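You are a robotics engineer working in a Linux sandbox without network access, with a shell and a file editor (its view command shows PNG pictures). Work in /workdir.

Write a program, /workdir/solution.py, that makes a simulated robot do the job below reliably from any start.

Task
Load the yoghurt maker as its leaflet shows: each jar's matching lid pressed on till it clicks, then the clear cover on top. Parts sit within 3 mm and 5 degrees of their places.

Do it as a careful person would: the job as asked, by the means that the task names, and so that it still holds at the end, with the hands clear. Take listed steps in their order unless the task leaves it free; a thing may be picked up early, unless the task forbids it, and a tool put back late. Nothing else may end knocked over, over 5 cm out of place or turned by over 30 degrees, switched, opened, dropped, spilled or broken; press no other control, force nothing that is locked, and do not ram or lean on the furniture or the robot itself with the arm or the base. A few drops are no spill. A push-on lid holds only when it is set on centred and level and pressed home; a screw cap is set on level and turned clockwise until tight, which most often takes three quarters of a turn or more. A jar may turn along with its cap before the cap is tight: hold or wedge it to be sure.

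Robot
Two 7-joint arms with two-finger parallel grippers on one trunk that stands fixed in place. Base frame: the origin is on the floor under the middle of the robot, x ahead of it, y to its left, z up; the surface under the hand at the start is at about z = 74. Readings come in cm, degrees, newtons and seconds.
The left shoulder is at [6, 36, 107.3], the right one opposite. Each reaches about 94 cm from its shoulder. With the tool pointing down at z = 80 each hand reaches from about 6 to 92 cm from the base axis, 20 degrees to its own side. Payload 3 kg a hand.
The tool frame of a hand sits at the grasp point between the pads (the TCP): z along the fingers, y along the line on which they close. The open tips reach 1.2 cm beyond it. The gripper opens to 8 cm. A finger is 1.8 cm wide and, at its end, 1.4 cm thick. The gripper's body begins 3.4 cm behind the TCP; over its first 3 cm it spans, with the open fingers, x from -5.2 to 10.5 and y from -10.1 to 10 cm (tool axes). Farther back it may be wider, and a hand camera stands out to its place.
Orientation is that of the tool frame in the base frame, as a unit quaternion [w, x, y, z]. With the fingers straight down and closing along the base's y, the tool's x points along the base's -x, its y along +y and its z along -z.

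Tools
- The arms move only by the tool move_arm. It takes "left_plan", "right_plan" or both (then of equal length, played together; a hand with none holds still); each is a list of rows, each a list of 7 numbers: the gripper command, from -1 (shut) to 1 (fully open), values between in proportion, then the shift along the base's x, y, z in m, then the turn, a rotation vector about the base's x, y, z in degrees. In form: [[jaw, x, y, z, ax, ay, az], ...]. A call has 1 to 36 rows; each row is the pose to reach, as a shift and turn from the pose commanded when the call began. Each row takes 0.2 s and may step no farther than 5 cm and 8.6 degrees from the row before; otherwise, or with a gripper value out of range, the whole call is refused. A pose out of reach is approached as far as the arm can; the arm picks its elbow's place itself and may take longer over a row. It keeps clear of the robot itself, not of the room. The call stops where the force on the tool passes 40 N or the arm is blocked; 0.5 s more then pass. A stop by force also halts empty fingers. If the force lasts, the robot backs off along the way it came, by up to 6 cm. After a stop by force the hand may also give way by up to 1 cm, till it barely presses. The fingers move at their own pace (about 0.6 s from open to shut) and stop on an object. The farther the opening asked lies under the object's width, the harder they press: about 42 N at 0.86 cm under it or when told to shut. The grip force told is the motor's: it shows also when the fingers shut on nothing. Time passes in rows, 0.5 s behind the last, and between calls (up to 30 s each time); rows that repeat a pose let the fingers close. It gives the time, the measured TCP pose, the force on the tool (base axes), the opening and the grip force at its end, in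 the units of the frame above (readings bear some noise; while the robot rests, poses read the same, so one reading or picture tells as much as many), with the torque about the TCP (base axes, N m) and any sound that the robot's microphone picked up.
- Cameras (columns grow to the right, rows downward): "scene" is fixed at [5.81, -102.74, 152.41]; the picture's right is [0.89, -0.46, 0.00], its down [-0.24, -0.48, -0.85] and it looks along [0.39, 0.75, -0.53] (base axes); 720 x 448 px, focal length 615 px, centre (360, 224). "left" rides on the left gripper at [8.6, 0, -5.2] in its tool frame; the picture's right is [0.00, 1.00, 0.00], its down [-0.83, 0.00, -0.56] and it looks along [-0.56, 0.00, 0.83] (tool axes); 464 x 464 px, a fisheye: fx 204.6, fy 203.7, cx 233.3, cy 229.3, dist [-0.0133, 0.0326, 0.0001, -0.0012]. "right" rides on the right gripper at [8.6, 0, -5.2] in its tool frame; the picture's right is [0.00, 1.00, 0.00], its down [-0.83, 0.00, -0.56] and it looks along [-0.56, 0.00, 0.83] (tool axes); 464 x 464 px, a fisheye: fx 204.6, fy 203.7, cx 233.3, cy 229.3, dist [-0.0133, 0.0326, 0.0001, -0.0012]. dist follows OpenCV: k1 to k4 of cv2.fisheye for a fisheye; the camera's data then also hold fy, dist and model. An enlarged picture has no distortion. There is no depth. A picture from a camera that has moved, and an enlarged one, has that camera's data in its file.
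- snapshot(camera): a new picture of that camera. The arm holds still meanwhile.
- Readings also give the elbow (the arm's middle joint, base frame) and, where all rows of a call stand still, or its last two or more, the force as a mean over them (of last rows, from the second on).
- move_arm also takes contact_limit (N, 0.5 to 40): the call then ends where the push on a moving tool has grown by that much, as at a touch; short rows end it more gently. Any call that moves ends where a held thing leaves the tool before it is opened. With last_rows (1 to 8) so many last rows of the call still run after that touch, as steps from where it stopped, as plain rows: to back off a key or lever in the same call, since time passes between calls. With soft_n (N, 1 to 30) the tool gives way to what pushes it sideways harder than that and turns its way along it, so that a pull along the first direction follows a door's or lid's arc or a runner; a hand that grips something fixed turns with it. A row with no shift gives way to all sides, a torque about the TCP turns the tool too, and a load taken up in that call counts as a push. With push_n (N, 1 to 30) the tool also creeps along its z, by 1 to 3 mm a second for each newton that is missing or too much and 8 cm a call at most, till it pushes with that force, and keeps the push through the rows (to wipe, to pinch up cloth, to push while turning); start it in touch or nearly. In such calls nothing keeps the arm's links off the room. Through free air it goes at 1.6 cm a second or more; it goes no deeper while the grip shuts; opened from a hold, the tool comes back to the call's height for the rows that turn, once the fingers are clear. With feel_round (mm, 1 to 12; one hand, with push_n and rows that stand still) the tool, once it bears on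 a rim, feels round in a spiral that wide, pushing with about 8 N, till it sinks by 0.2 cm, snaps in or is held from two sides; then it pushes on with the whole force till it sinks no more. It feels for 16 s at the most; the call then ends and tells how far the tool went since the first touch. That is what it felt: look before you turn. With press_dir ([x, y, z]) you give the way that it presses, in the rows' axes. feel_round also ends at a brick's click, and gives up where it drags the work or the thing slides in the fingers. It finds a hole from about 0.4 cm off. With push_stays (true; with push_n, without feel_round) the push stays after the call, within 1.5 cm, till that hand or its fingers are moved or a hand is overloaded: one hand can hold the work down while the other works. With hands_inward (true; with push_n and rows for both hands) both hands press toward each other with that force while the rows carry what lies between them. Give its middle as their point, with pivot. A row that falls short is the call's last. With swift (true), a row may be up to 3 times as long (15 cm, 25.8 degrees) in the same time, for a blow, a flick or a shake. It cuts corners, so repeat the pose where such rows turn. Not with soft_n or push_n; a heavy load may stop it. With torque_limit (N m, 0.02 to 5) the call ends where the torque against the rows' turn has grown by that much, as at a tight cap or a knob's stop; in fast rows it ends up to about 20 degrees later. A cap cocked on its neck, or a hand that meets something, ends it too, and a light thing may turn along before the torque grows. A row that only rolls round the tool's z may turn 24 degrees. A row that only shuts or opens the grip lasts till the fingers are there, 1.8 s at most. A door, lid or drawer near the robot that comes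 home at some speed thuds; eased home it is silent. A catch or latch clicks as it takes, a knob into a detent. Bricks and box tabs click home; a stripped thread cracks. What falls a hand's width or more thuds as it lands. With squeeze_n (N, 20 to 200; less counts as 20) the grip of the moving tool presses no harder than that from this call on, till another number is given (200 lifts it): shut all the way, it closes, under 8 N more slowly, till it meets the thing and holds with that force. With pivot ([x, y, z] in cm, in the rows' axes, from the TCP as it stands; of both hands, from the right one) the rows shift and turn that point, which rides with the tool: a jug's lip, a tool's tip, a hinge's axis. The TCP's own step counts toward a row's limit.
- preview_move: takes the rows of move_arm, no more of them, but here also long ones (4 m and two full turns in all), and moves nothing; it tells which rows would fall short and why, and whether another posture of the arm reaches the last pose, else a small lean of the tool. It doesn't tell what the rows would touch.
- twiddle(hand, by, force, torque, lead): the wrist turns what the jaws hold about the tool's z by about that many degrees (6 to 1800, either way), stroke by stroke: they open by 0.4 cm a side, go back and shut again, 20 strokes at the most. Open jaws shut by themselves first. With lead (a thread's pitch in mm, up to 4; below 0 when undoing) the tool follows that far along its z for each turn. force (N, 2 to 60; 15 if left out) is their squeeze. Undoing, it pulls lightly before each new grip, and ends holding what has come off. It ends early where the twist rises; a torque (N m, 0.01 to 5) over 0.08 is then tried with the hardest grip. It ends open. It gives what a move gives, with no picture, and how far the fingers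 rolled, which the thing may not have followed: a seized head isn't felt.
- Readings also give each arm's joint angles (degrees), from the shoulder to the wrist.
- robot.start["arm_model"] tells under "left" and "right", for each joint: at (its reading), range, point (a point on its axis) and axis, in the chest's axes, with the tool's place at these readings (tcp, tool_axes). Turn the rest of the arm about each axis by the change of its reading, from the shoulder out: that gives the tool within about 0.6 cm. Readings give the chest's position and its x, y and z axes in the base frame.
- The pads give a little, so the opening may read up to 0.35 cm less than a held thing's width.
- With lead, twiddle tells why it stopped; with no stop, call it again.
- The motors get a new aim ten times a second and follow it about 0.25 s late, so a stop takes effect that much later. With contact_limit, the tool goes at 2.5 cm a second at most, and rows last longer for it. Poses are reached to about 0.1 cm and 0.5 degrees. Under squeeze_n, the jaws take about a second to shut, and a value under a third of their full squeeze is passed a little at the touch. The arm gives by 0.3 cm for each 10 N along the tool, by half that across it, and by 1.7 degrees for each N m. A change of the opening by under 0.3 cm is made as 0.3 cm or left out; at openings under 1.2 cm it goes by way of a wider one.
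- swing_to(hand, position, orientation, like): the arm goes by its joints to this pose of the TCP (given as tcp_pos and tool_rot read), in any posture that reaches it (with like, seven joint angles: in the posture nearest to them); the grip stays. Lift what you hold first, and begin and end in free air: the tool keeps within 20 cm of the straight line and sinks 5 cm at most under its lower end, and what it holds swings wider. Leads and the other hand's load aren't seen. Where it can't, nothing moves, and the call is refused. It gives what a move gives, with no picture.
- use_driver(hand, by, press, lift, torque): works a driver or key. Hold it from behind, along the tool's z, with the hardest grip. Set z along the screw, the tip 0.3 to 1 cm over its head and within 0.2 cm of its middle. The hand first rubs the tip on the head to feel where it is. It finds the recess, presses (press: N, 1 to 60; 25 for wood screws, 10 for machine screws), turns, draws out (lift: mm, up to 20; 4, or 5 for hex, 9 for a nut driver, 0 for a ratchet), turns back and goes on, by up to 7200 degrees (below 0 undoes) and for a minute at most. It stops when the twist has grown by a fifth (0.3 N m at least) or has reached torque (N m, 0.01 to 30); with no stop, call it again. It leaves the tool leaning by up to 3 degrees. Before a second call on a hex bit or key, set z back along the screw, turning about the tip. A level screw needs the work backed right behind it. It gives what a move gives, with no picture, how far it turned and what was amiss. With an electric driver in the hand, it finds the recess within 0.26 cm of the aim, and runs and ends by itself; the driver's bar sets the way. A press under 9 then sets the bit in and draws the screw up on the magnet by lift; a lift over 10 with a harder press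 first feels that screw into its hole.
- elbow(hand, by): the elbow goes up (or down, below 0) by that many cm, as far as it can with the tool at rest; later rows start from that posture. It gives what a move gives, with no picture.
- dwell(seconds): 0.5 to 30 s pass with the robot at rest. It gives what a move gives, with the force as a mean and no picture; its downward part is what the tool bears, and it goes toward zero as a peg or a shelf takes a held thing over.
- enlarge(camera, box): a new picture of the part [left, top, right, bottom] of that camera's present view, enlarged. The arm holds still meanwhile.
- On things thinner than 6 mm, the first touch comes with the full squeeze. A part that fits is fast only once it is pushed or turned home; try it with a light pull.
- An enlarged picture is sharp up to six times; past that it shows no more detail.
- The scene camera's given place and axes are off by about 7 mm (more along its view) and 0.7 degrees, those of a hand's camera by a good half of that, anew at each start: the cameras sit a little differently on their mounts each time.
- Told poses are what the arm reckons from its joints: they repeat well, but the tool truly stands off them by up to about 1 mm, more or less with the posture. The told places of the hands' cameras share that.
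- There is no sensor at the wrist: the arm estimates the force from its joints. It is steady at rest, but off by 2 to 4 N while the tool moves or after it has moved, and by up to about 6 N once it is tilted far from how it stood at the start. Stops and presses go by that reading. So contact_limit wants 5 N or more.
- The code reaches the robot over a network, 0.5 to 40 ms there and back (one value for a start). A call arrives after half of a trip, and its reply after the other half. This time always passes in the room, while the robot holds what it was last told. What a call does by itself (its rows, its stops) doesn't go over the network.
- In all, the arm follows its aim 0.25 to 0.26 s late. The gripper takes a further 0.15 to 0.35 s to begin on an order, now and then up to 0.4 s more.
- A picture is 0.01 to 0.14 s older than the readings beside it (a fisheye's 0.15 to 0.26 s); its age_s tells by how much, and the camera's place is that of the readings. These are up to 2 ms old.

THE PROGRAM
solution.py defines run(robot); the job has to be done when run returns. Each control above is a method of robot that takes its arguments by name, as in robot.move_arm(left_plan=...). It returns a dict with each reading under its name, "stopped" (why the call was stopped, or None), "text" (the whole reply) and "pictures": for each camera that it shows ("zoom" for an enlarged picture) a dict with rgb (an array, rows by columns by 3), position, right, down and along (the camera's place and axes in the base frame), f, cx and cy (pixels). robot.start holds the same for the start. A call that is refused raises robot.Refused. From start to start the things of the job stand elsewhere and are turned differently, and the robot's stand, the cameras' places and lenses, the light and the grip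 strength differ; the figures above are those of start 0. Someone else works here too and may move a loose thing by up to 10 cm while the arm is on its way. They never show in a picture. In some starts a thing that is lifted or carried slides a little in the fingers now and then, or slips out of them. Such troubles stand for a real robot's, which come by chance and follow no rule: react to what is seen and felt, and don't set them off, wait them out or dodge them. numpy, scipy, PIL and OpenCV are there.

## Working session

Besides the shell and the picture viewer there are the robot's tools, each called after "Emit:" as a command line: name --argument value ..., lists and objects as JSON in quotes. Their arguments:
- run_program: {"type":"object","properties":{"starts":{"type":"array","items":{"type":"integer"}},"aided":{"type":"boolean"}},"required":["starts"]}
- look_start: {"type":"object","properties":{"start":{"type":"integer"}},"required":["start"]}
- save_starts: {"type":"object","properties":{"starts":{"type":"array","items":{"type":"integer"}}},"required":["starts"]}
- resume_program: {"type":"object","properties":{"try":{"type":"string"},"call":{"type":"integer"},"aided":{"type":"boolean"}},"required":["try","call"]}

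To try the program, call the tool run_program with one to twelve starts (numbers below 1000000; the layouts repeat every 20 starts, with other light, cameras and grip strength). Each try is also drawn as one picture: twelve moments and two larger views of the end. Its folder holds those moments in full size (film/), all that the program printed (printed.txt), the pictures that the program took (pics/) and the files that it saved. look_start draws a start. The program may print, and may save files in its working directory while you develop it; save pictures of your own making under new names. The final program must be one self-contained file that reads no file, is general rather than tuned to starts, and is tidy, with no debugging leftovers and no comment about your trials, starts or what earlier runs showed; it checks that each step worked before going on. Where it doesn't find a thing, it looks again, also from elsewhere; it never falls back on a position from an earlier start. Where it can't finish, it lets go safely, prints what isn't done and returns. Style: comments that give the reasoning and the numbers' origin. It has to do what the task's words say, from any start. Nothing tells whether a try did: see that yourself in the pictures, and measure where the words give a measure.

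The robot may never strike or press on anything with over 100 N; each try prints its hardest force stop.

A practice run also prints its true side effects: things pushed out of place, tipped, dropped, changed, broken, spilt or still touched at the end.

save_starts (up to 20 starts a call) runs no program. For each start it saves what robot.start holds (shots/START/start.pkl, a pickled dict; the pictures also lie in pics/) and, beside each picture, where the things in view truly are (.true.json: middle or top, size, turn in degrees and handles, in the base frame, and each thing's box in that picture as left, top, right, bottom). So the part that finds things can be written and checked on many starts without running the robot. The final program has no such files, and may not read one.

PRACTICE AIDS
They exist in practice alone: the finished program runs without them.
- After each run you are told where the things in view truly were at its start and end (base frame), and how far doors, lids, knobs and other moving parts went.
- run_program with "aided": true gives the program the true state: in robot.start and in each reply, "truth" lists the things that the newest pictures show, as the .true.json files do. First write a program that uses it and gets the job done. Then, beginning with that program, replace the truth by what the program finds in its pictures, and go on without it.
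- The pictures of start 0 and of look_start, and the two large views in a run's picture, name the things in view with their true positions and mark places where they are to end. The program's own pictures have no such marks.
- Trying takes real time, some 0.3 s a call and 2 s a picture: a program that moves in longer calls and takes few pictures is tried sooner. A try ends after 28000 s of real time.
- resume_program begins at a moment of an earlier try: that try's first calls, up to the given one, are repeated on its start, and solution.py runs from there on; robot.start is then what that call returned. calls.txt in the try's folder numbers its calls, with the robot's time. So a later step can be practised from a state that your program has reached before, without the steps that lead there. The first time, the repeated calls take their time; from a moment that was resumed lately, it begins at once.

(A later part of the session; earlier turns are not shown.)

```bash
cd /workdir && cat src/60_arm.py src/70_plan.py
```

```text
# ---------------------------------------------------------------- the arms

DOWN = np.diag([-1.0, 1.0, -1.0])       # fingers down, camera toward the robot
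OPEN = 8.0
LEAST_BEND, MOST_ROLL = -33.0, 164.0    # the ends of the last two joints, as the arm's model gives them
FULL_STRETCH, EASY_STRETCH = 70.5, 67.0  # shoulder to wrist; the two links add up to 71.9


class Setback(Exception):
    """A step didn't work. The job looks at the table again and goes on from what it sees."""


def pointing(yaw, tilt=0.0, roll=0.0):
    """A tool orientation; a positive tilt swings the fingers away from the camera's side."""
    return Rotation.from_euler("ZYX", [yaw, -tilt, roll], degrees=True).as_matrix() @ DOWN


def yaw_of(rot):
    return heading(np.cross(rot[:, 1], UP))


def rotvec(rot):
    return Rotation.from_matrix(rot).as_rotvec(degrees=True)


class Arm:
    """One arm with its gripper and camera. Both arms share `readings`, the newest reply."""

    def __init__(self, robot, side, readings):
        self.robot, self.side, self.readings = robot, side, readings
        self.sign = 1 if side == "left" else -1
        self.jaw = OPEN
        self.clicks = 0             # heard during this arm's moves
        self.calibration = Calibration()
        self.first_pose = self.tool
        self.first_view = View(robot.start["pictures"][side], self.calibration, self.rot)
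        model = robot.start["arm_model"][side]
        self.shoulder = np.add(robot.start["chest position"], model["point"][0])
        self.parking = self.shoulder + [42, 2 * self.sign, 8]       # with the elbow over the shoulder
        self.mid_roll = float(np.mean(model["range"][6]))
        wrist = np.subtract(model["point"][5], model["tcp"])
        self.wrist_back = abs(wrist @ model["axis"][6])
        self.wrist_aside = np.sqrt(wrist @ wrist - self.wrist_back ** 2)
        links = np.diff(np.array(model["point"])[[1, 3, 4]], axis=0)
        self.links = np.linalg.norm(links, axis=1)                  # upper arm and forearm
        self.crank = abs(wrap(angle_between(links[1], model["axis"][4]), 180))      # the elbow is offset
        self.mishaps = []           # tool poses at which something went wrong

    @property
    def pos(self):
        return np.array(self.readings[f"{self.side}_tcp_pos"], float)

    @property
    def rot(self):
        return Rotation.from_quat(np.roll(self.readings[f"{self.side}_tool_rot"], -1)).as_matrix()

    @property
    def tool(self):
        return Thing("tool", self.pos, self.rot)

    @property
    def gap(self):
        return self.readings[f"{self.side}_finger_gap"]

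    def posture(self, pos, rot):
        """For tool poses: the wrist's centre, its distance from the shoulder, and the last
        joint's angle. Toward full stretch the wrist's offset points at the shoulder."""
        x, z = rot[..., 0], rot[..., 2]
        back = pos - self.wrist_back * z
        inward = self.shoulder - back
        inward = unit(inward - (inward * z).sum(-1, keepdims=True) * z)
        wrist = back + self.wrist_aside * inward
        roll = np.degrees(np.arctan2((np.cross(x, inward) * z).sum(-1), (x * inward).sum(-1)))
        return wrist, np.linalg.norm(wrist - self.shoulder, axis=-1), self.mid_roll + wrap(roll - self.mid_roll)

    def bend(self, wrist, rot):
        """The sixth joint's angle with the elbow straight up: how far the hand hangs from the forearm."""
        reach, (upper, fore) = wrist - self.shoulder, self.links
        far, z = np.linalg.norm(reach, axis=-1), rot[..., 2]
        forearm = np.arcsin(-reach[..., 2] / far) + np.arccos(
            np.clip((far ** 2 + fore ** 2 - upper ** 2) / (2 * far * fore), -1, 1))
        return np.degrees(np.arctan2(-z[..., 2], (z * unit(reach * [1, 1, 0])).sum(-1)) - forearm) - self.crank

    def way(self, start, end, shares):
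        """Poses along the straight line, turning the way round that the last joint allows."""
        angles = []
        for pos, rot in (start, end):
            yaw, pitch, roll = Rotation.from_matrix(rot @ DOWN).as_euler("ZYX", degrees=True)
            middle = heading(pos - self.shoulder) + self.mid_roll
            angles.append(np.array([middle + wrap(yaw - middle), -pitch, roll]))
        return [(start[0] + s * (end[0] - start[0]), pointing(*(angles[0] + s * (angles[1] - angles[0]))))
                for s in shares]

    def rows(self, poses, origin):
        return {f"{self.side}_plan": [[float(v) for v in (self.jaw / 4 - 1, *(pos - origin[0]) / 100,
                                                          *rotvec(rot @ origin[1].T))] for pos, rot in poses]}

    def follow(self, poses, **options):
        """Play the poses as rows, 36 to a call. Rows count from the commanded pose, which in
        free air is within 0.1 cm of the measured one."""
        origin = self.pos, self.rot
        for i in range(0, len(poses), 36):
            reply = self.robot.move_arm(**self.rows(poses[i:i + 36], origin), **options)
            self.readings.update(reply)
            self.clicks += any(sound in reply["text"].partition("heard")[2] for sound in ("snap", "click"))
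            origin = poses[i:i + 36][-1]
            if reply["stopped"]:
                break
        return reply

    def can_pass(self, poses):
        """Ask the robot whether the arm gets through these poses, one after the other."""
        poses = [(self.pos, self.rot)] + list(poses)
        path = [p for a, b in zip(poses, poses[1:]) for p in self.way(a, b, (1 / 3, 2 / 3, 1))]
        try:
            return "would fall short" not in self.robot.preview_move(**self.rows(path, poses[0]))["text"]
        except self.robot.Refused:
            return False

    def move(self, pos, rot=None):
        """Go through free air with a soft start and stop, and come to rest for a picture."""
        start, end = (self.pos, self.rot), (np.asarray(pos, float), self.rot if rot is None else rot)
        rots = np.array([r for _, r in self.way(start, end, np.linspace(0, 1, 9))])
        swing = 8 * np.linalg.norm(rotvec(rots[1:] @ rots[:-1].transpose(0, 2, 1)), axis=1).max()
        # The middle rows are 1.5 times the mean; a row may take 5 cm and 8.6 degrees.
        count = int(1.5 * max(np.linalg.norm(end[0] - start[0]) / 4.5, swing / 8.0)) + 1
        s = np.arange(1, count + 1) / count
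        reply = self.follow(self.way(start, end, [*(s * s * (3 - 2 * s)), 1, 1]))
        if reply["stopped"]:
            raise Setback(reply["stopped"])

    def settle(self, pos, rot):
        """Move, and once more if the measured place is off by more than the joints' play."""
        self.move(pos, rot)
        if np.linalg.norm(self.pos - pos) > 0.07:
            self.move(pos, rot)
        if np.linalg.norm(self.pos - pos) > 0.3:
            raise Setback(f"the {self.side} hand falls short of its aim")

    def creep(self, shift, step, limit):
        """Go straight in short rows until the push has grown by `limit`."""
        count = int(np.linalg.norm(shift) / step) + 1
        return self.follow([(self.pos + shift * (i + 1) / count, self.rot) for i in range(count)],
                           contact_limit=limit)

    def set_jaw(self, opening):
        self.jaw = min(opening, OPEN)
        self.follow([(self.pos, self.rot)] * 3)

    def look(self, at=None, span=None):
        """The whole picture, or a close-up that is `span` cm wide at the point `at`."""
        if at is None:
            picture = self.robot.snapshot(camera=self.side)["pictures"][self.side]
        else:       # the camera rides with the tool, so its first view tells where the point shows
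            point, size = self.first_pose.at(self.tool.local(at)), len(self.first_view.rgb)
            half = np.clip(span / 2 * self.first_view.pixels_per_cm(point), size / 12, size / 3)
            middle = np.clip(self.first_view.project(point), half, size - half)
            box = [int(v) for v in (*(middle - half), *(middle + half))]
            picture = self.robot.enlarge(camera=self.side, box=box)["pictures"]["zoom"]
        return View(picture, self.calibration, self.rot, self.gap)

    def untwist(self):
        """Rows let the first and third joints drift against each other, which in time swings
        the elbow far out to the side. Undo that where the hand is, in free air."""
        q = self.readings[f"{self.side}_joint angles"]
        if abs(q[2]) > 15 and abs(q[1]) > 8:    # with the upper arm upright it does no harm
            wrist, _, roll = self.posture(self.pos, self.rot)
            like = [-heading(wrist - self.shoulder), q[1], 0.0, q[3], q[4], q[5], float(roll)]
            with suppress(self.robot.Refused):
                self.readings.update(self.robot.swing_to(
                    hand=self.side, position=self.pos.tolist(), like=like,
                    orientation=self.readings[f"{self.side}_tool_rot"]))

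    def aim_camera(self, eye, yaw, tilt):
        """Bring the camera to `eye`, or as near as the arm gets without stretching or folding up."""
        rot = pointing(yaw, tilt)
        pos = eye - rot @ CAMERA
        for _ in range(4):
            stretch = self.posture(pos, rot)[1]
            pos = pos + unit((self.shoulder - pos) * [1, 1, 0]) * (stretch - np.clip(stretch, 30, EASY_STRETCH))
        self.untwist()
        self.move(pos, rot)

    def park(self):
        if np.linalg.norm(self.pos - self.parking) > 2:
            self.move(self.parking, DOWN)
            self.untwist()


# ---------------------------------------------------------------- planning grips

TIP, FINGER_HALF = 1.2, 0.9                         # as given
PLAY = 1.3                                          # the jaws open this much wider than the part
# At these heights of the TCP a held part passes 3 cm over the lidded jars.
CARRY_Z = {kind: TABLE_Z + BOARD + z for kind, z in (("jar", 16.0), ("lid", 14.0), ("cover", 18.7))}
REGRIP_COST = 12.0


def hand_shape(opening):
    """Points on the fingers, and on the body, its side box and the camera (tool's frame)."""
    half = opening / 2
    finger = np.vstack([grid([-FINGER_HALF, 0, FINGER_HALF], [half, half + 1.4], [TIP]),
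                        grid([-1, 1], [half, half + 1.9], [-1.0]), grid([-1, 1], [half + 2.7], [-2.6])])
    camera = [(x, y, z) for x, z in ((5.0, -7.0), (7.6, -5.9), (9.6, -4.5), (11.0, -6.5)) for y in (-1.3, 1.3)]
    body = np.vstack([grid([-2.1, 0, 2.1], np.linspace(-10.1, 10.1, 13), [-3.4]),
                      grid([-3.2, 3.2], np.linspace(-10.1, 10.1, 9), [-6.4, -10.0]),
                      grid([-2.8, -5.2], [-1.5, 1.5], [-5.3, -9.0]), camera])
    return np.vstack([finger, finger * [1, -1, 1]]), body


def fingertip(rot):
    """The place on the fingers' ends (tool's frame) that is lowest at this orientation."""
    return np.array([-FINGER_HALF * np.clip(2 * rot[2, 0] * np.sign(-rot[2, 2]), -1, 1), 0, TIP])


def grip(kind, tilt):
    """The tool's pose in a part's frame, gripping across it, tilted about the closing line."""
    rot = pointing(0, tilt)
    cos, sin = -rot[2, 2], abs(rot[2, 0])
    if kind == "jar":
        # Near the end that faces the hand, and no deeper than leaves 0.5 cm to the hand's body.
        up = 1.1 * np.clip(2.5 * cos, -1, 1)
        back = max(0.0, (JAR_H / 2 - abs(up)) * abs(cos) + JAR_R * sin - 2.9)
        return (JAR_H / 2 + up) * UP - back * rot[:, 2], rot
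    # Lid and knob are low: the fingers' lowest edge stays 0.3 cm over what they stand on.
    tip = fingertip(rot)
    z = 0.3 + (FINGER_HALF - abs(tip[0])) * sin
    z = COVER_H + z if kind == "cover" else z if cos > 0 else LID_H - z
    return z * UP - rot @ tip, rot


def raised(pos, kind):
    return np.where(UP > 0, np.maximum(CARRY_Z[kind], pos + 3), pos)


def crowding(room, least, ample):
    return np.where(room < least, np.inf, 3 * np.maximum((ample - room) / (ample - least), 0) ** 2)


def likeness(tool, pos, rot):
    """1 for poses straight over or under the tool's, fading within 5 cm and 30 degrees."""
    aside = np.linalg.norm((pos - tool.pos)[:, :2], axis=1)
    return np.exp(-(aside / 5) ** 2 - (np.linalg.norm(rotvec(rot @ tool.rot.T), axis=1) / 30) ** 2)


class Grips:
    """All the ways to have a hand on a part at one place, rated for each arm.

    `cost` is indexed by arm, by hold (what stays the same while the part is carried)
    and by spin (what a round part leaves free at each place)."""

    def __init__(self, part, arms, others):
        self.part, spins = part, np.array([about_z(a) for a in range(0, 360, 10)])
        if part.kind == "cover":
            frame, tilts = part.rot, range(-40, 41, 5)
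        else:
            frame, tilts = upright_to(part.axis) @ about_z(heading(part.axis)), range(-180, 180, 5)
        local = [grip(part.kind, tilt) for tilt in tilts]
        shape = (-1, 1) if part.kind == "cover" else (-1, len(spins))
        self.pos = np.array([part.pos + frame @ spins @ pos for pos, _ in local]).reshape(*shape, 3)
        self.rot = np.array([frame @ spins @ rot for _, rot in local]).reshape(*shape, 3, 3)
        self.cost = np.full((len(arms), *self.pos.shape[:2]), np.inf)
        # The hand comes straight down, so its closing line has to be about level.
        usable = (self.rot[..., 2, 2] < -0.48) & (np.abs(self.rot[..., 2, 1]) < 0.2)
        pos, rot = self.pos[usable], self.rot[usable]
        cost = 8 * (1 + rot[:, 2, 2]) + 100 * rot[:, 2, 1] ** 2
        fingers, body = (pos[:, None] + points @ rot.transpose(0, 2, 1) for points in hand_shape(WIDTH[part.kind] + PLAY))
        cost += crowding(distance(part, body).min(1), 0.2, 0.3)
        for thing in others:
            if distance(thing, part.middle) < 16:
                cost += crowding(distance(thing, fingers).min(1), 0.1, 0.3 if thing.kind == "board" else 0.8)
                cost += crowding(distance(thing, body).min(1), 0.4, 1.8)
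        for i, arm in enumerate(arms):
            wrist, stretch, roll = arm.posture(pos, rot)
            stretch = np.maximum(stretch, arm.posture(raised(pos, part.kind), rot)[1])
            joints = np.stack([wrist, pos - arm.wrist_back * rot[..., 2]])      # housings, 6.5 cm in radius
            self.cost[i, usable] = (
                cost + (roll / 110) ** 2 + crowding(MOST_ROLL - np.abs(roll - arm.mid_roll), 12, 30)
                + crowding(arm.bend(wrist, rot) - LEAST_BEND, 10, 40)
                + sum(5 * likeness(mishap, pos, rot) for mishap in arm.mishaps)
                + crowding(FULL_STRETCH - stretch, 0, 4.5) + crowding(stretch, 24, 34)
                + crowding(np.linalg.norm((pos - arms[1 - i].parking)[:, :2], axis=1), 15, 24)
                + crowding(np.min([distance(t, joints) for t in others], (0, 1)), 7.5, 10))

    def pose(self, arm, hold):
        spin = self.cost[arm, hold].argmin()
        return self.pos[hold, spin], self.rot[hold, spin]


@dataclass(eq=False)
class Carry:
    """One arm takes `part` at the tool pose `pick` and leaves it as `goal` at the pose `put`."""
    arm: Arm
    part: Thing
    goal: Thing
    pick: tuple
    put: tuple
    cost: float

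    def waypoints(self):
        over_pick, over_put = ((raised(pos, self.part.kind), rot) for pos, rot in (self.pick, self.put))
        return [over_pick, self.pick, over_pick, over_put, self.put]


def plan_carries(part, goal, stops, arms, others):
    """The first carries of the cheapest ways to the goal, the best one first.

    Where no single hold serves at both ends, as for a tipped jar or a part that only
    the other arm reaches, the way leads over one or two of the `stops`."""
    places = [Grips(t, arms, others) for t in [part, goal] + stops]
    holds = np.array([p.cost.min(2) for p in places])
    hop = (holds[:, None] + holds).min((2, 3)) + REGRIP_COST
    onward = np.where(np.arange(len(places)) == 1, 0.0, np.inf)
    for _ in range(2):
        onward[2:] = (hop + onward).min(1)[2:]
    total = holds[0] + holds + onward[:, None, None]
    carries = []
    for best in np.argsort(total, axis=None)[:25]:
        place, i, hold = np.unravel_index(best, total.shape)
        if np.isinf(total[place, i, hold]):
            break
        carries.append(Carry(arms[i], part, places[place].part, places[0].pose(i, hold),
                             places[place].pose(i, hold), total[place, i, hold]))
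    return carries


def free_stops(part, board, others):
    """Poses in which the part could wait on the board: at a few roomy spots,
    standing and, if it is tipped now, lying in eight directions."""
    spots = on_ground(board.at(area(0 * UP, np.subtract(BOARD_HALF, 6), 1.5)), board)
    room = np.min([distance(t, spots + 0.5 * UP) for t in others if t is not board], 0)
    worth = np.where(room > 4.5, np.minimum(room, 11) - np.abs(spots[:, 1]) / 10 - spots[:, 0] / 10, -np.inf)
    stops = []
    for _ in range(3):
        if np.isinf(worth.max()):
            break
        spot = spots[worth.argmax()]
        worth[np.linalg.norm(spots - spot, axis=1) < 12] = -np.inf
        stops.append(replace(part, pos=spot, rot=np.eye(3)))
        for yaw in range(0, 360, 45) if part.lean > 40 else ():
            rot = about_z(yaw) @ turn([0, 90, 0])
            stops.append(replace(part, pos=spot + WIDTH[part.kind] / 2 * UP - MIDDLE[part.kind] * rot[:, 2], rot=rot))
    return stops
```

```bash
cd /workdir && cat src/80_handle.py src/90_job.py
```

```text
# ---------------------------------------------------------------- handling one part

TOUCH = 8.0         # twice the force reading's error while the arm moves
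SEATING = 12.0      # enough to slide a part down a chamfer


def glance(arm, part, span=13):
    """A picture of the part from where the hand is; the cover fills a whole one."""
    return [arm.look() if part.kind == "cover" else arm.look(part.middle, span)]


def views_of(arm, part, yaw):
    """Two pictures of the part, from 12 cm apart and 20 cm up; 25 cm to take in the cover."""
    height, views = TABLE_Z + BOARD + (25 if part.kind == "cover" else 20), []
    for side in (-1, 1):
        arm.aim_camera(part.middle * [1, 1, 0] + about_z(yaw) @ [-8, 6 * side, height], yaw, 0)
        views += glance(arm, part, 18)
    return views


def look_closely(arm, part, yaw, board):
    """The part's pose, just before it is gripped."""
    views = views_of(arm, part, yaw)
    if not coloured(part.colour or "blue", part.middle[None], views)[0]:
        raise Setback(f"the {part.name} isn't where it was")
    level = about_z(heading(part.rot[:, 0]))
    standing = fit_standing(replace(part, pos=on_ground(part.middle, board), rot=level), views, 0.25)
    free = refine(part, views, 0.2, 3)
    if part.kind != "cover" and (standing.score < SURE or part.lean > 5):
        near = part.middle + grid(*[[-1.1, 0, 1.1]] * 3)
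        free = best_of([free, replace(hunt(part.kind, near, views, board), colour=part.colour)], -1)
    # A free fit always gains a little, but is less sure than one that stands on the known level.
    seen = standing if standing.score > free.score - 0.08 else free
    if seen.score < SEEN:
        raise Setback(f"the {part.name} isn't where it was")
    return seen


class Hold:
    """A part in the fingers. `held` is its pose in the tool's frame."""

    def __init__(self, arm, part):
        self.arm, self.part, self.taken_at = arm, part, arm.tool
        held = arm.tool.inverse().carry(part)
        self.held = replace(held, pos=held.pos - held.middle * [0, 1, 0])       # the jaws centre it

    @property
    def now(self):
        return self.arm.tool.carry(self.held)

    def firm(self):
        return abs(self.arm.gap - WIDTH[self.part.kind] + 0.1) < 0.45           # the pads give a little

    def check(self):
        if not self.firm():
            raise Setback(f"the {self.part.name} isn't in the fingers")

    def measure(self):
        """See how the part sits in the fingers; it may have slid or swivelled between the pads."""
        self.check()
        guess, tool, seen = self.now, self.arm.tool, None
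        views = glance(self.arm, guess, 10)
        for doubt in (0.1, 0.3, 0.8):       # a large slide is believed only if it fits clearly better
            fit = refine(guess, views, [doubt, 0.12, doubt], [1.5, 15 * doubt, 1.5], tool.rot, rounds=14)
            if fit.score > (seen.score + 0.03 if seen else SEEN):
                seen = fit
            if fit.score > SURE and doubt > 0.1:
                break
        if seen is None:
            raise Setback(f"it doesn't show how the {self.part.name} sits in the fingers")
        self.held = tool.inverse().carry(seen)

    def tool_for(self, goal):
        """The tool's pose that brings the part to the goal, turning as little as it can."""
        axis, rot = self.now.axis, self.arm.rot
        if self.part.kind == "cover":
            rot = goal.rot @ self.held.rot.T
        elif angle_between(axis, goal.axis) > 1.5:      # less is within the fit's scatter
            rot = turn(unit(np.cross(axis, goal.axis)) * angle_between(axis, goal.axis)) @ rot
        return goal.pos - rot @ self.held.pos, rot

    def lower(self, goal, above):
        """Let the part down from `above` its goal until it touches."""
        pos, rot = self.tool_for(goal)
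        self.arm.move(raised(pos, self.part.kind), rot)
        self.arm.settle(pos + above * UP, rot)
        if not self.arm.creep(-(above + 1.5) * UP, 0.15, SEATING)["stopped"]:
            raise Setback(f"nothing bears the {self.part.name} where it should")
        self.check()

    def feel_in(self):
        """Search in a small spiral under a light push, for a part that has stopped on an edge."""
        self.arm.follow([(self.arm.pos, self.arm.rot)] * 2, push_n=9, feel_round=3, press_dir=[0, 0, -1])
        self.check()

    def is_down(self, goal, margin):
        """Whether the part is as low as its goal. If it seems not, it may only have slid down the pads."""
        if self.now.pos[2] > goal.pos[2] + margin:
            self.measure()
        return self.now.pos[2] <= goal.pos[2] + margin

    def put_back(self):
        pos = self.taken_at.pos
        with suppress(Setback):
            self.arm.move(raised(self.arm.pos, self.part.kind))
            self.arm.move(raised(pos, self.part.kind), self.taken_at.rot)
        if self.firm():
            self.arm.creep((pos[2] - self.arm.pos[2] - 1.5) * UP, 0.3, TOUCH)

    def release(self):
        self.arm.set_jaw(WIDTH[self.part.kind] + PLAY)
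        self.arm.move(raised(self.arm.pos, self.part.kind))


def take(carry):
    """Come down round the part and grip it."""
    arm, part, (pos, rot) = carry.arm, carry.part, carry.pick
    arm.jaw = WIDTH[part.kind] + PLAY
    arm.move(raised(pos, part.kind), rot)
    above = {"jar": 5.0, "lid": 2.5, "cover": 3.0}[part.kind]       # the fingertips are still over the part
    arm.settle(pos + above * UP, rot)
    # Someone else works here too, so make sure of the part before the fingers pass beside it.
    seen = fit_standing(part, glance(arm, part), 0.15)
    if seen.score < SEEN or np.linalg.norm(seen.pos - part.pos) > 0.45:
        raise Setback(f"the {part.name} isn't where it was")
    arm.creep(pos - arm.pos, 0.35, TOUCH)
    if arm.pos[2] > pos[2] + 0.4:
        raise Setback(f"the hand met something on its way down to the {part.name}")
    arm.set_jaw(0)
    return Hold(arm, part)


def press(arm, lid):
    """Press the lid's middle with the shut fingertips. Returns whether it clicked."""
    pos, clicks = lid.at(LID_H * UP) - arm.rot @ fingertip(arm.rot), arm.clicks
    arm.set_jaw(0)
    for force in (28, 38):      # a click takes up to about 25 N
        arm.move(pos + 0.6 * UP)
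        arm.creep(-3.0 * UP, 0.1, force)
        if arm.clicks > clicks:
            return True
    return False


# ---------------------------------------------------------------- the job

# Camera stations of the left hand (the right one mirrors them): the place from the
# maker's foot, yaw and tilt. Together they show all of the board from three sides.
OVERVIEW = [((-24, 22, 30), 20, -12), ((-12, 32, 33), 0, -12), ((-1, 24, 29), -40, -5),
            ((-11, 11, 33), 0, -12), ((-19, 2, 30), 0, 20)]
ELSEWHERE = [((-30, 6, 26), 0, -15), ((-20, 36, 24), -30, -10), ((-4, 34, 24), -20, 5), ((2, 10, 26), 20, 10)]
# Widely different yaws part a camera's own errors from the maker's place.
ROUND_MAKER = [((-6, 13, 25), -70, -10), ((-6, 0, 30), 0, -12), ((-9, -10, 25), 60, 0)]
PATIENCE = 13       # so many steps in a row may pass without one more part in its place


class Job:
    def __init__(self, robot):
        self.robot = robot
        readings = dict(robot.start)
        self.arms = [Arm(robot, side, readings) for side in HANDS]
        self.maker = self.board = self.leaflet = None
        self.colours = None         # for each well, from the leaflet
        self.loose = []             # the parts that are not in their places
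        self.placed = set()         # (kind, well); the cover counts as well 0's
        self.clicked = set()        # wells
        self.hold = None

    # ---- what belongs where

    def goal(self, kind, well):
        if kind == "cover":
            return Thing(kind, self.maker.at(DECK * UP), self.maker.rot)
        return Thing(kind, well_floor(self.maker, well) + (kind == "lid") * LID_SEAT * UP, np.eye(3),
                     self.colours[well])

    def open_places(self):
        """In the leaflet's order: all jars, all lids, the cover. The far wells come first,
        as a hand that leans out to them needs the room over the near ones."""
        wells = sorted(range(6), key=lambda well: -well_floor(self.maker, well)[0])
        places = [(kind, well) for kind in ("jar", "lid") for well in wells] + [("cover", 0)]
        return [place for place in places if place not in self.placed]

    def load(self):
        return [self.goal(*place) for place in self.placed]

    def things(self):
        return [self.board, self.maker, self.leaflet] + self.load() + self.loose

    def missing(self):
        wanted = Counter((kind, self.goal(kind, well).colour) for kind, well in self.open_places())
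        return list((wanted - Counter((part.kind, part.colour) for part in self.loose)).elements())

    # ---- looking

    def use(self, arm):
        for other in self.arms:
            if other is not arm:
                other.park()

    def tour(self, stations, middle, span=None):
        views = []
        for arm in self.arms:
            self.use(arm)
            arm.jaw = OPEN
            for (x, y, z), yaw, tilt in stations:
                arm.aim_camera(middle + [x, arm.sign * y, z], arm.sign * yaw, tilt)
                views.append(arm.look(middle + DECK * UP, span) if span else arm.look())
        return views

    def refit_maker(self, maker, views, **options):
        empty = [well for well in range(6) if ("jar", well) not in self.placed]
        parts = [t for t in self.load() + self.loose + ([self.hold.now] if self.hold else []) if t.kind != "cover"]
        return fit_maker(maker, views, empty, parts, **options)

    def get_bearings(self):
        """Find the maker, calibrate the hands' cameras on it, read the leaflet and find the parts."""
        first = [arm.first_view for arm in self.arms] + [View(self.robot.start["pictures"]["scene"], Calibration())]
        rough, views = find_maker(first), []
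        ahead = np.array([self.arms[0].shoulder[0] + 55, 0, TABLE_Z])       # the middle of the arms' reach
        for stations in (OVERVIEW, ELSEWHERE):
            views += self.tour(stations, rough.pos if rough else ahead)
            rough = find_maker(views)
            if rough is None:
                continue
            close = self.tour(ROUND_MAKER, rough.pos, 28)
            maker = fit_maker(rough, close, mounts=[arm.calibration.mount for arm in self.arms], reaches=FROM_AFAR)
            self.maker = face_label(maker, views + close) if maker.score > 0.5 else None
            if self.maker is None:
                continue
            learn_casts(self.maker, close)
            self.board, self.leaflet = find_board(self.maker, views), find_leaflet(self.maker, views)
            self.colours = self.board and self.leaflet and read_leaflet(self.leaflet, views)
            if self.colours:
                self.take_stock(views)
                return
        raise Setback("the yoghurt maker, its board or its leaflet isn't found")

    def in_place(self, place, views):
        """The jar or lid as it is seen in its place, or None."""
        goal = self.goal(*place)
        seen = fit_standing(replace(goal, kind="seated jar") if goal.kind == "jar" else goal, views, 0.2)
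        top = seen.at([(YOGHURT_H if goal.kind == "jar" else LID_H) * UP])
        near = np.linalg.norm(seen.pos - goal.pos) < 0.6
        return seen if seen.score > SEEN and near and coloured(goal.colour, top, views)[0] else None

    def take_stock(self, views):
        """Find all loose parts anew; for what is missing, look from elsewhere too."""
        self.loose = []
        for again in (False, True):
            if again:
                views = views + self.tour(ELSEWHERE, self.maker.pos)
            if ("cover", "") in self.missing():
                self.loose += filter(None, [find_cover(self.maker, self.board, views)])
            known = [t for t in self.things() if t is not self.board]
            self.loose += find_parts([m for m in self.missing() if m[0] != "cover"], known, self.board, views)
            if not self.missing():
                break

    def survey(self):
        """After a surprise nothing is taken for granted, not even the maker's place."""
        views, rough, self.loose = self.tour(OVERVIEW, self.maker.pos), self.maker, []
        for _ in range(2):
            close = self.tour(ROUND_MAKER[1:], rough.pos, 30)
            maker = self.refit_maker(rough, close, reaches=FROM_AFAR)
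            if maker.score > 0.4:
                break
            rough = find_maker(views) or rough
            if rough.rot[:, 0] @ self.maker.rot[:, 0] < 0:
                rough = replace(rough, rot=about_z(180) @ rough.rot)
        else:
            raise Setback("the yoghurt maker isn't found")
        self.maker, before = maker, self.placed
        # A part that fell may have fallen home.
        self.placed = {(kind, well) for kind in ("jar", "lid") for well in range(6)
                       if well in self.clicked or self.in_place((kind, well), close)}
        self.placed |= {("jar", well) for _, well in self.placed}
        self.take_stock(views)
        for kind, well in before - self.placed:     # a jar that shows nowhere is hidden by what lies on it
            if kind == "jar" and (kind, self.colours[well]) in self.missing():
                self.placed.add((kind, well))

    # ---- moving parts

    def plan(self, part, place, arms):
        """The first carries toward the place, the best one first; `arms` are preferred."""
        others, goal = [t for t in self.things() if t is not part], self.goal(*place)
        if any(distance(t, goal.middle) < JAR_R for t in self.loose if t is not part):
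            return []
        carries = plan_carries(part, goal, [], self.arms, others)
        if part.kind == "cover":    # it fits either way round
            carries += plan_carries(part, replace(goal, rot=about_z(180) @ goal.rot), [], self.arms, others)
        elif not carries or carries[0].cost > REGRIP_COST:
            carries = plan_carries(part, goal, free_stops(part, self.board, others), self.arms, others)
        return sorted(carries, key=lambda c: c.cost + 3 * (c.arm not in arms))

    def confirmed(self, carries):
        """The first of the carries that the robot itself says it can make."""
        for carry in carries:
            self.use(carry.arm)
            if carry.arm.can_pass(carry.waypoints()):
                return carry
        raise Setback("no part that is due can be gripped and brought to its place")

    def choose(self):
        """The next part and its place. Tipped parts wait until the board has room."""
        places = self.open_places()
        options = [(carries[0].cost + 3 * rank, place, carries) for rank, place in enumerate(places)
                   for part in self.loose if place[0] == places[0][0] and part.name == self.goal(*place).name
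                   for carries in [self.plan(part, place, self.arms)] if carries]
        if not options:
            raise Setback(f"no {places[0][0]} that is due was found where it can be gripped")
        _, place, carries = min(options, key=lambda option: option[0])
        return place, self.confirmed(carries)

    def aim(self, place, goal):
        """The goal as the carrying hand's own camera sees it, so that its errors cancel."""
        kind, well = place
        arm = self.hold.arm
        if kind == "lid":
            seen = self.in_place(("jar", well), [arm.look(goal.pos, 11)])
            shift = seen and seen.pos - well_floor(self.maker, well)
        else:
            views = [arm.look(goal.pos, 15) if kind == "jar" else arm.look()]
            seen = best_of([self.refit_maker(self.maker, views, reaches=NEARBY)], 0.25)
            shift = seen and seen.at(self.maker.local(goal.pos)) - goal.pos
        if not seen or np.linalg.norm(shift) > 0.6:
            raise Setback(f"the place for the {goal.name} isn't where it was")
        self.maker = replace(self.maker, pos=self.maker.pos + shift)
        return replace(goal, pos=goal.pos + shift)

    def seat(self, place, goal):
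        """Set the held part into its place. It meets an edge, if any, this high over it:"""
        edge = {"jar": DECK - WELL_FLOOR, "lid": JAR_H - LID_SEAT, "cover": MAKER_H - DECK}[goal.kind]
        hold = self.hold
        for attempt in range(3):
            hold.measure()
            goal = self.aim(place, goal)
            hold.lower(goal, edge + 0.9)
            if attempt and not hold.is_down(goal, 0.3 * edge):      # not at first, as it drags the maker
                hold.feel_in()
            if hold.is_down(goal, 0.3 * edge):
                return
            hold.arm.move(raised(hold.arm.pos, goal.kind))
        raise Setback(f"the {goal.name} doesn't go home")

    def let_go(self):
        hold, self.hold = self.hold, None
        hold.release()

    def bring(self):
        """Move one part: into its place, or to a stop on the way there."""
        place, carry = self.choose()
        part = look_closely(carry.arm, carry.part, yaw_of(carry.pick[1]), self.board)
        self.loose[self.loose.index(carry.part)] = part
        carry = self.confirmed(self.plan(part, place, [carry.arm]))
        arm, goal, clicks = carry.arm, carry.goal, carry.arm.clicks
        self.hold = take(carry)
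        self.hold.check()
        self.loose.remove(part)
        for pose in carry.waypoints()[2:4]:
            arm.move(*pose)
        if np.linalg.norm(goal.pos - self.goal(*place).pos) > 1:
            self.hold.measure()
            self.hold.lower(goal, 1.5)
            self.let_go()
            self.loose.append(goal)
            return
        try:
            self.seat(place, goal)
        finally:
            if goal.kind == "lid" and arm.clicks > clicks:      # an easy lid clicks as it is set on
                self.clicked.add(place[1])
        self.let_go()
        if goal.kind == "cover":
            self.check_cover(arm)
        elif self.in_place(place, glance(arm, goal)):
            self.placed.add(place)
        else:
            raise Setback(f"the {goal.name} isn't seen in its place")

    def check_cover(self, arm):
        """Measure the cover against the maker. If one side rides on the rim, the knob stands
        0.35 cm too high; then the cover is loose again, to be set on anew."""
        views = views_of(arm, self.goal("cover", 0), yaw_of(arm.rot))
        self.maker = best_of([self.refit_maker(self.maker, views)], 0.25) or self.maker
        goal = self.goal("cover", 0)
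        seen = refine(goal, views, 0.2, 2, rounds=14)
        if seen.score < SEEN:
            raise Setback("the cover isn't seen in its place")
        off = seen.middle - goal.middle
        if off[2] < 0.18 and np.linalg.norm(off) < 0.35 and seen.lean < 2:
            self.placed.add(("cover", 0))
        else:
            self.loose.append(seen)

    def press_home(self, well):
        """Press a lid till it clicks. One that won't is loose again, to be set on anew."""
        place, lid = ("lid", well), self.goal("lid", well)
        self.placed.remove(place)
        nearest = min(self.arms, key=lambda arm: np.linalg.norm(arm.pos - lid.pos))
        carry = self.confirmed(self.plan(lid, place, [nearest]))
        carry.arm.move(*carry.waypoints()[0])
        lid = self.in_place(place, glance(carry.arm, lid))
        if not lid:
            raise Setback(f"the {carry.part.name} isn't seen in its place")
        if press(carry.arm, lid):
            self.placed.add(place)
            self.clicked.add(well)
        else:
            self.loose.append(lid)
        carry.arm.move(*carry.waypoints()[0])

    def make_safe(self):
        """Put back what is still held, and lift both hands clear."""
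        if self.hold is not None:
            if self.hold.firm():
                self.hold.put_back()
            self.let_go()
        for arm in self.arms:
            if arm.pos[2] < CARRY_Z["cover"] - 0.5:
                arm.move(raised(arm.pos, "cover"))

    def work(self):
        surprised, most, patience = False, 0, PATIENCE
        while ("cover", 0) not in self.placed and patience:
            unclicked = [well for kind, well in self.placed if kind == "lid" and well not in self.clicked]
            try:
                if surprised or not self.colours:
                    self.make_safe()
                    self.survey() if self.colours else self.get_bearings()
                    surprised = False
                elif unclicked:
                    self.press_home(unclicked[0])
                else:
                    self.bring()
            except (Setback, self.robot.Refused) as why:
                print(f"Looking again: {why}")
                surprised = True
                for arm in self.arms:       # so that the next attempt takes another grip
                    arm.mishaps.append(arm.tool)
            patience = PATIENCE if len(self.placed) > most else patience - 1
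            most = max(most, len(self.placed))

    def report(self):
        if not self.colours:
            return "Nothing is done: the yoghurt maker, its board or its leaflet wasn't found."
        undone = [f"the {self.goal(*place).name} isn't in its place" for place in self.open_places()]
        undone += [f"a {self.colours[well]} lid hasn't clicked" for kind, well in self.placed
                   if kind == "lid" and well not in self.clicked]
        return "Not done: " + "; ".join(undone) if undone else "Done: six jars, six clicked lids and the cover."


def run(robot):
    job = Job(robot)
    job.work()
    with suppress(Setback, robot.Refused):
        job.make_safe()
        job.use(None)
    print(job.report())
```

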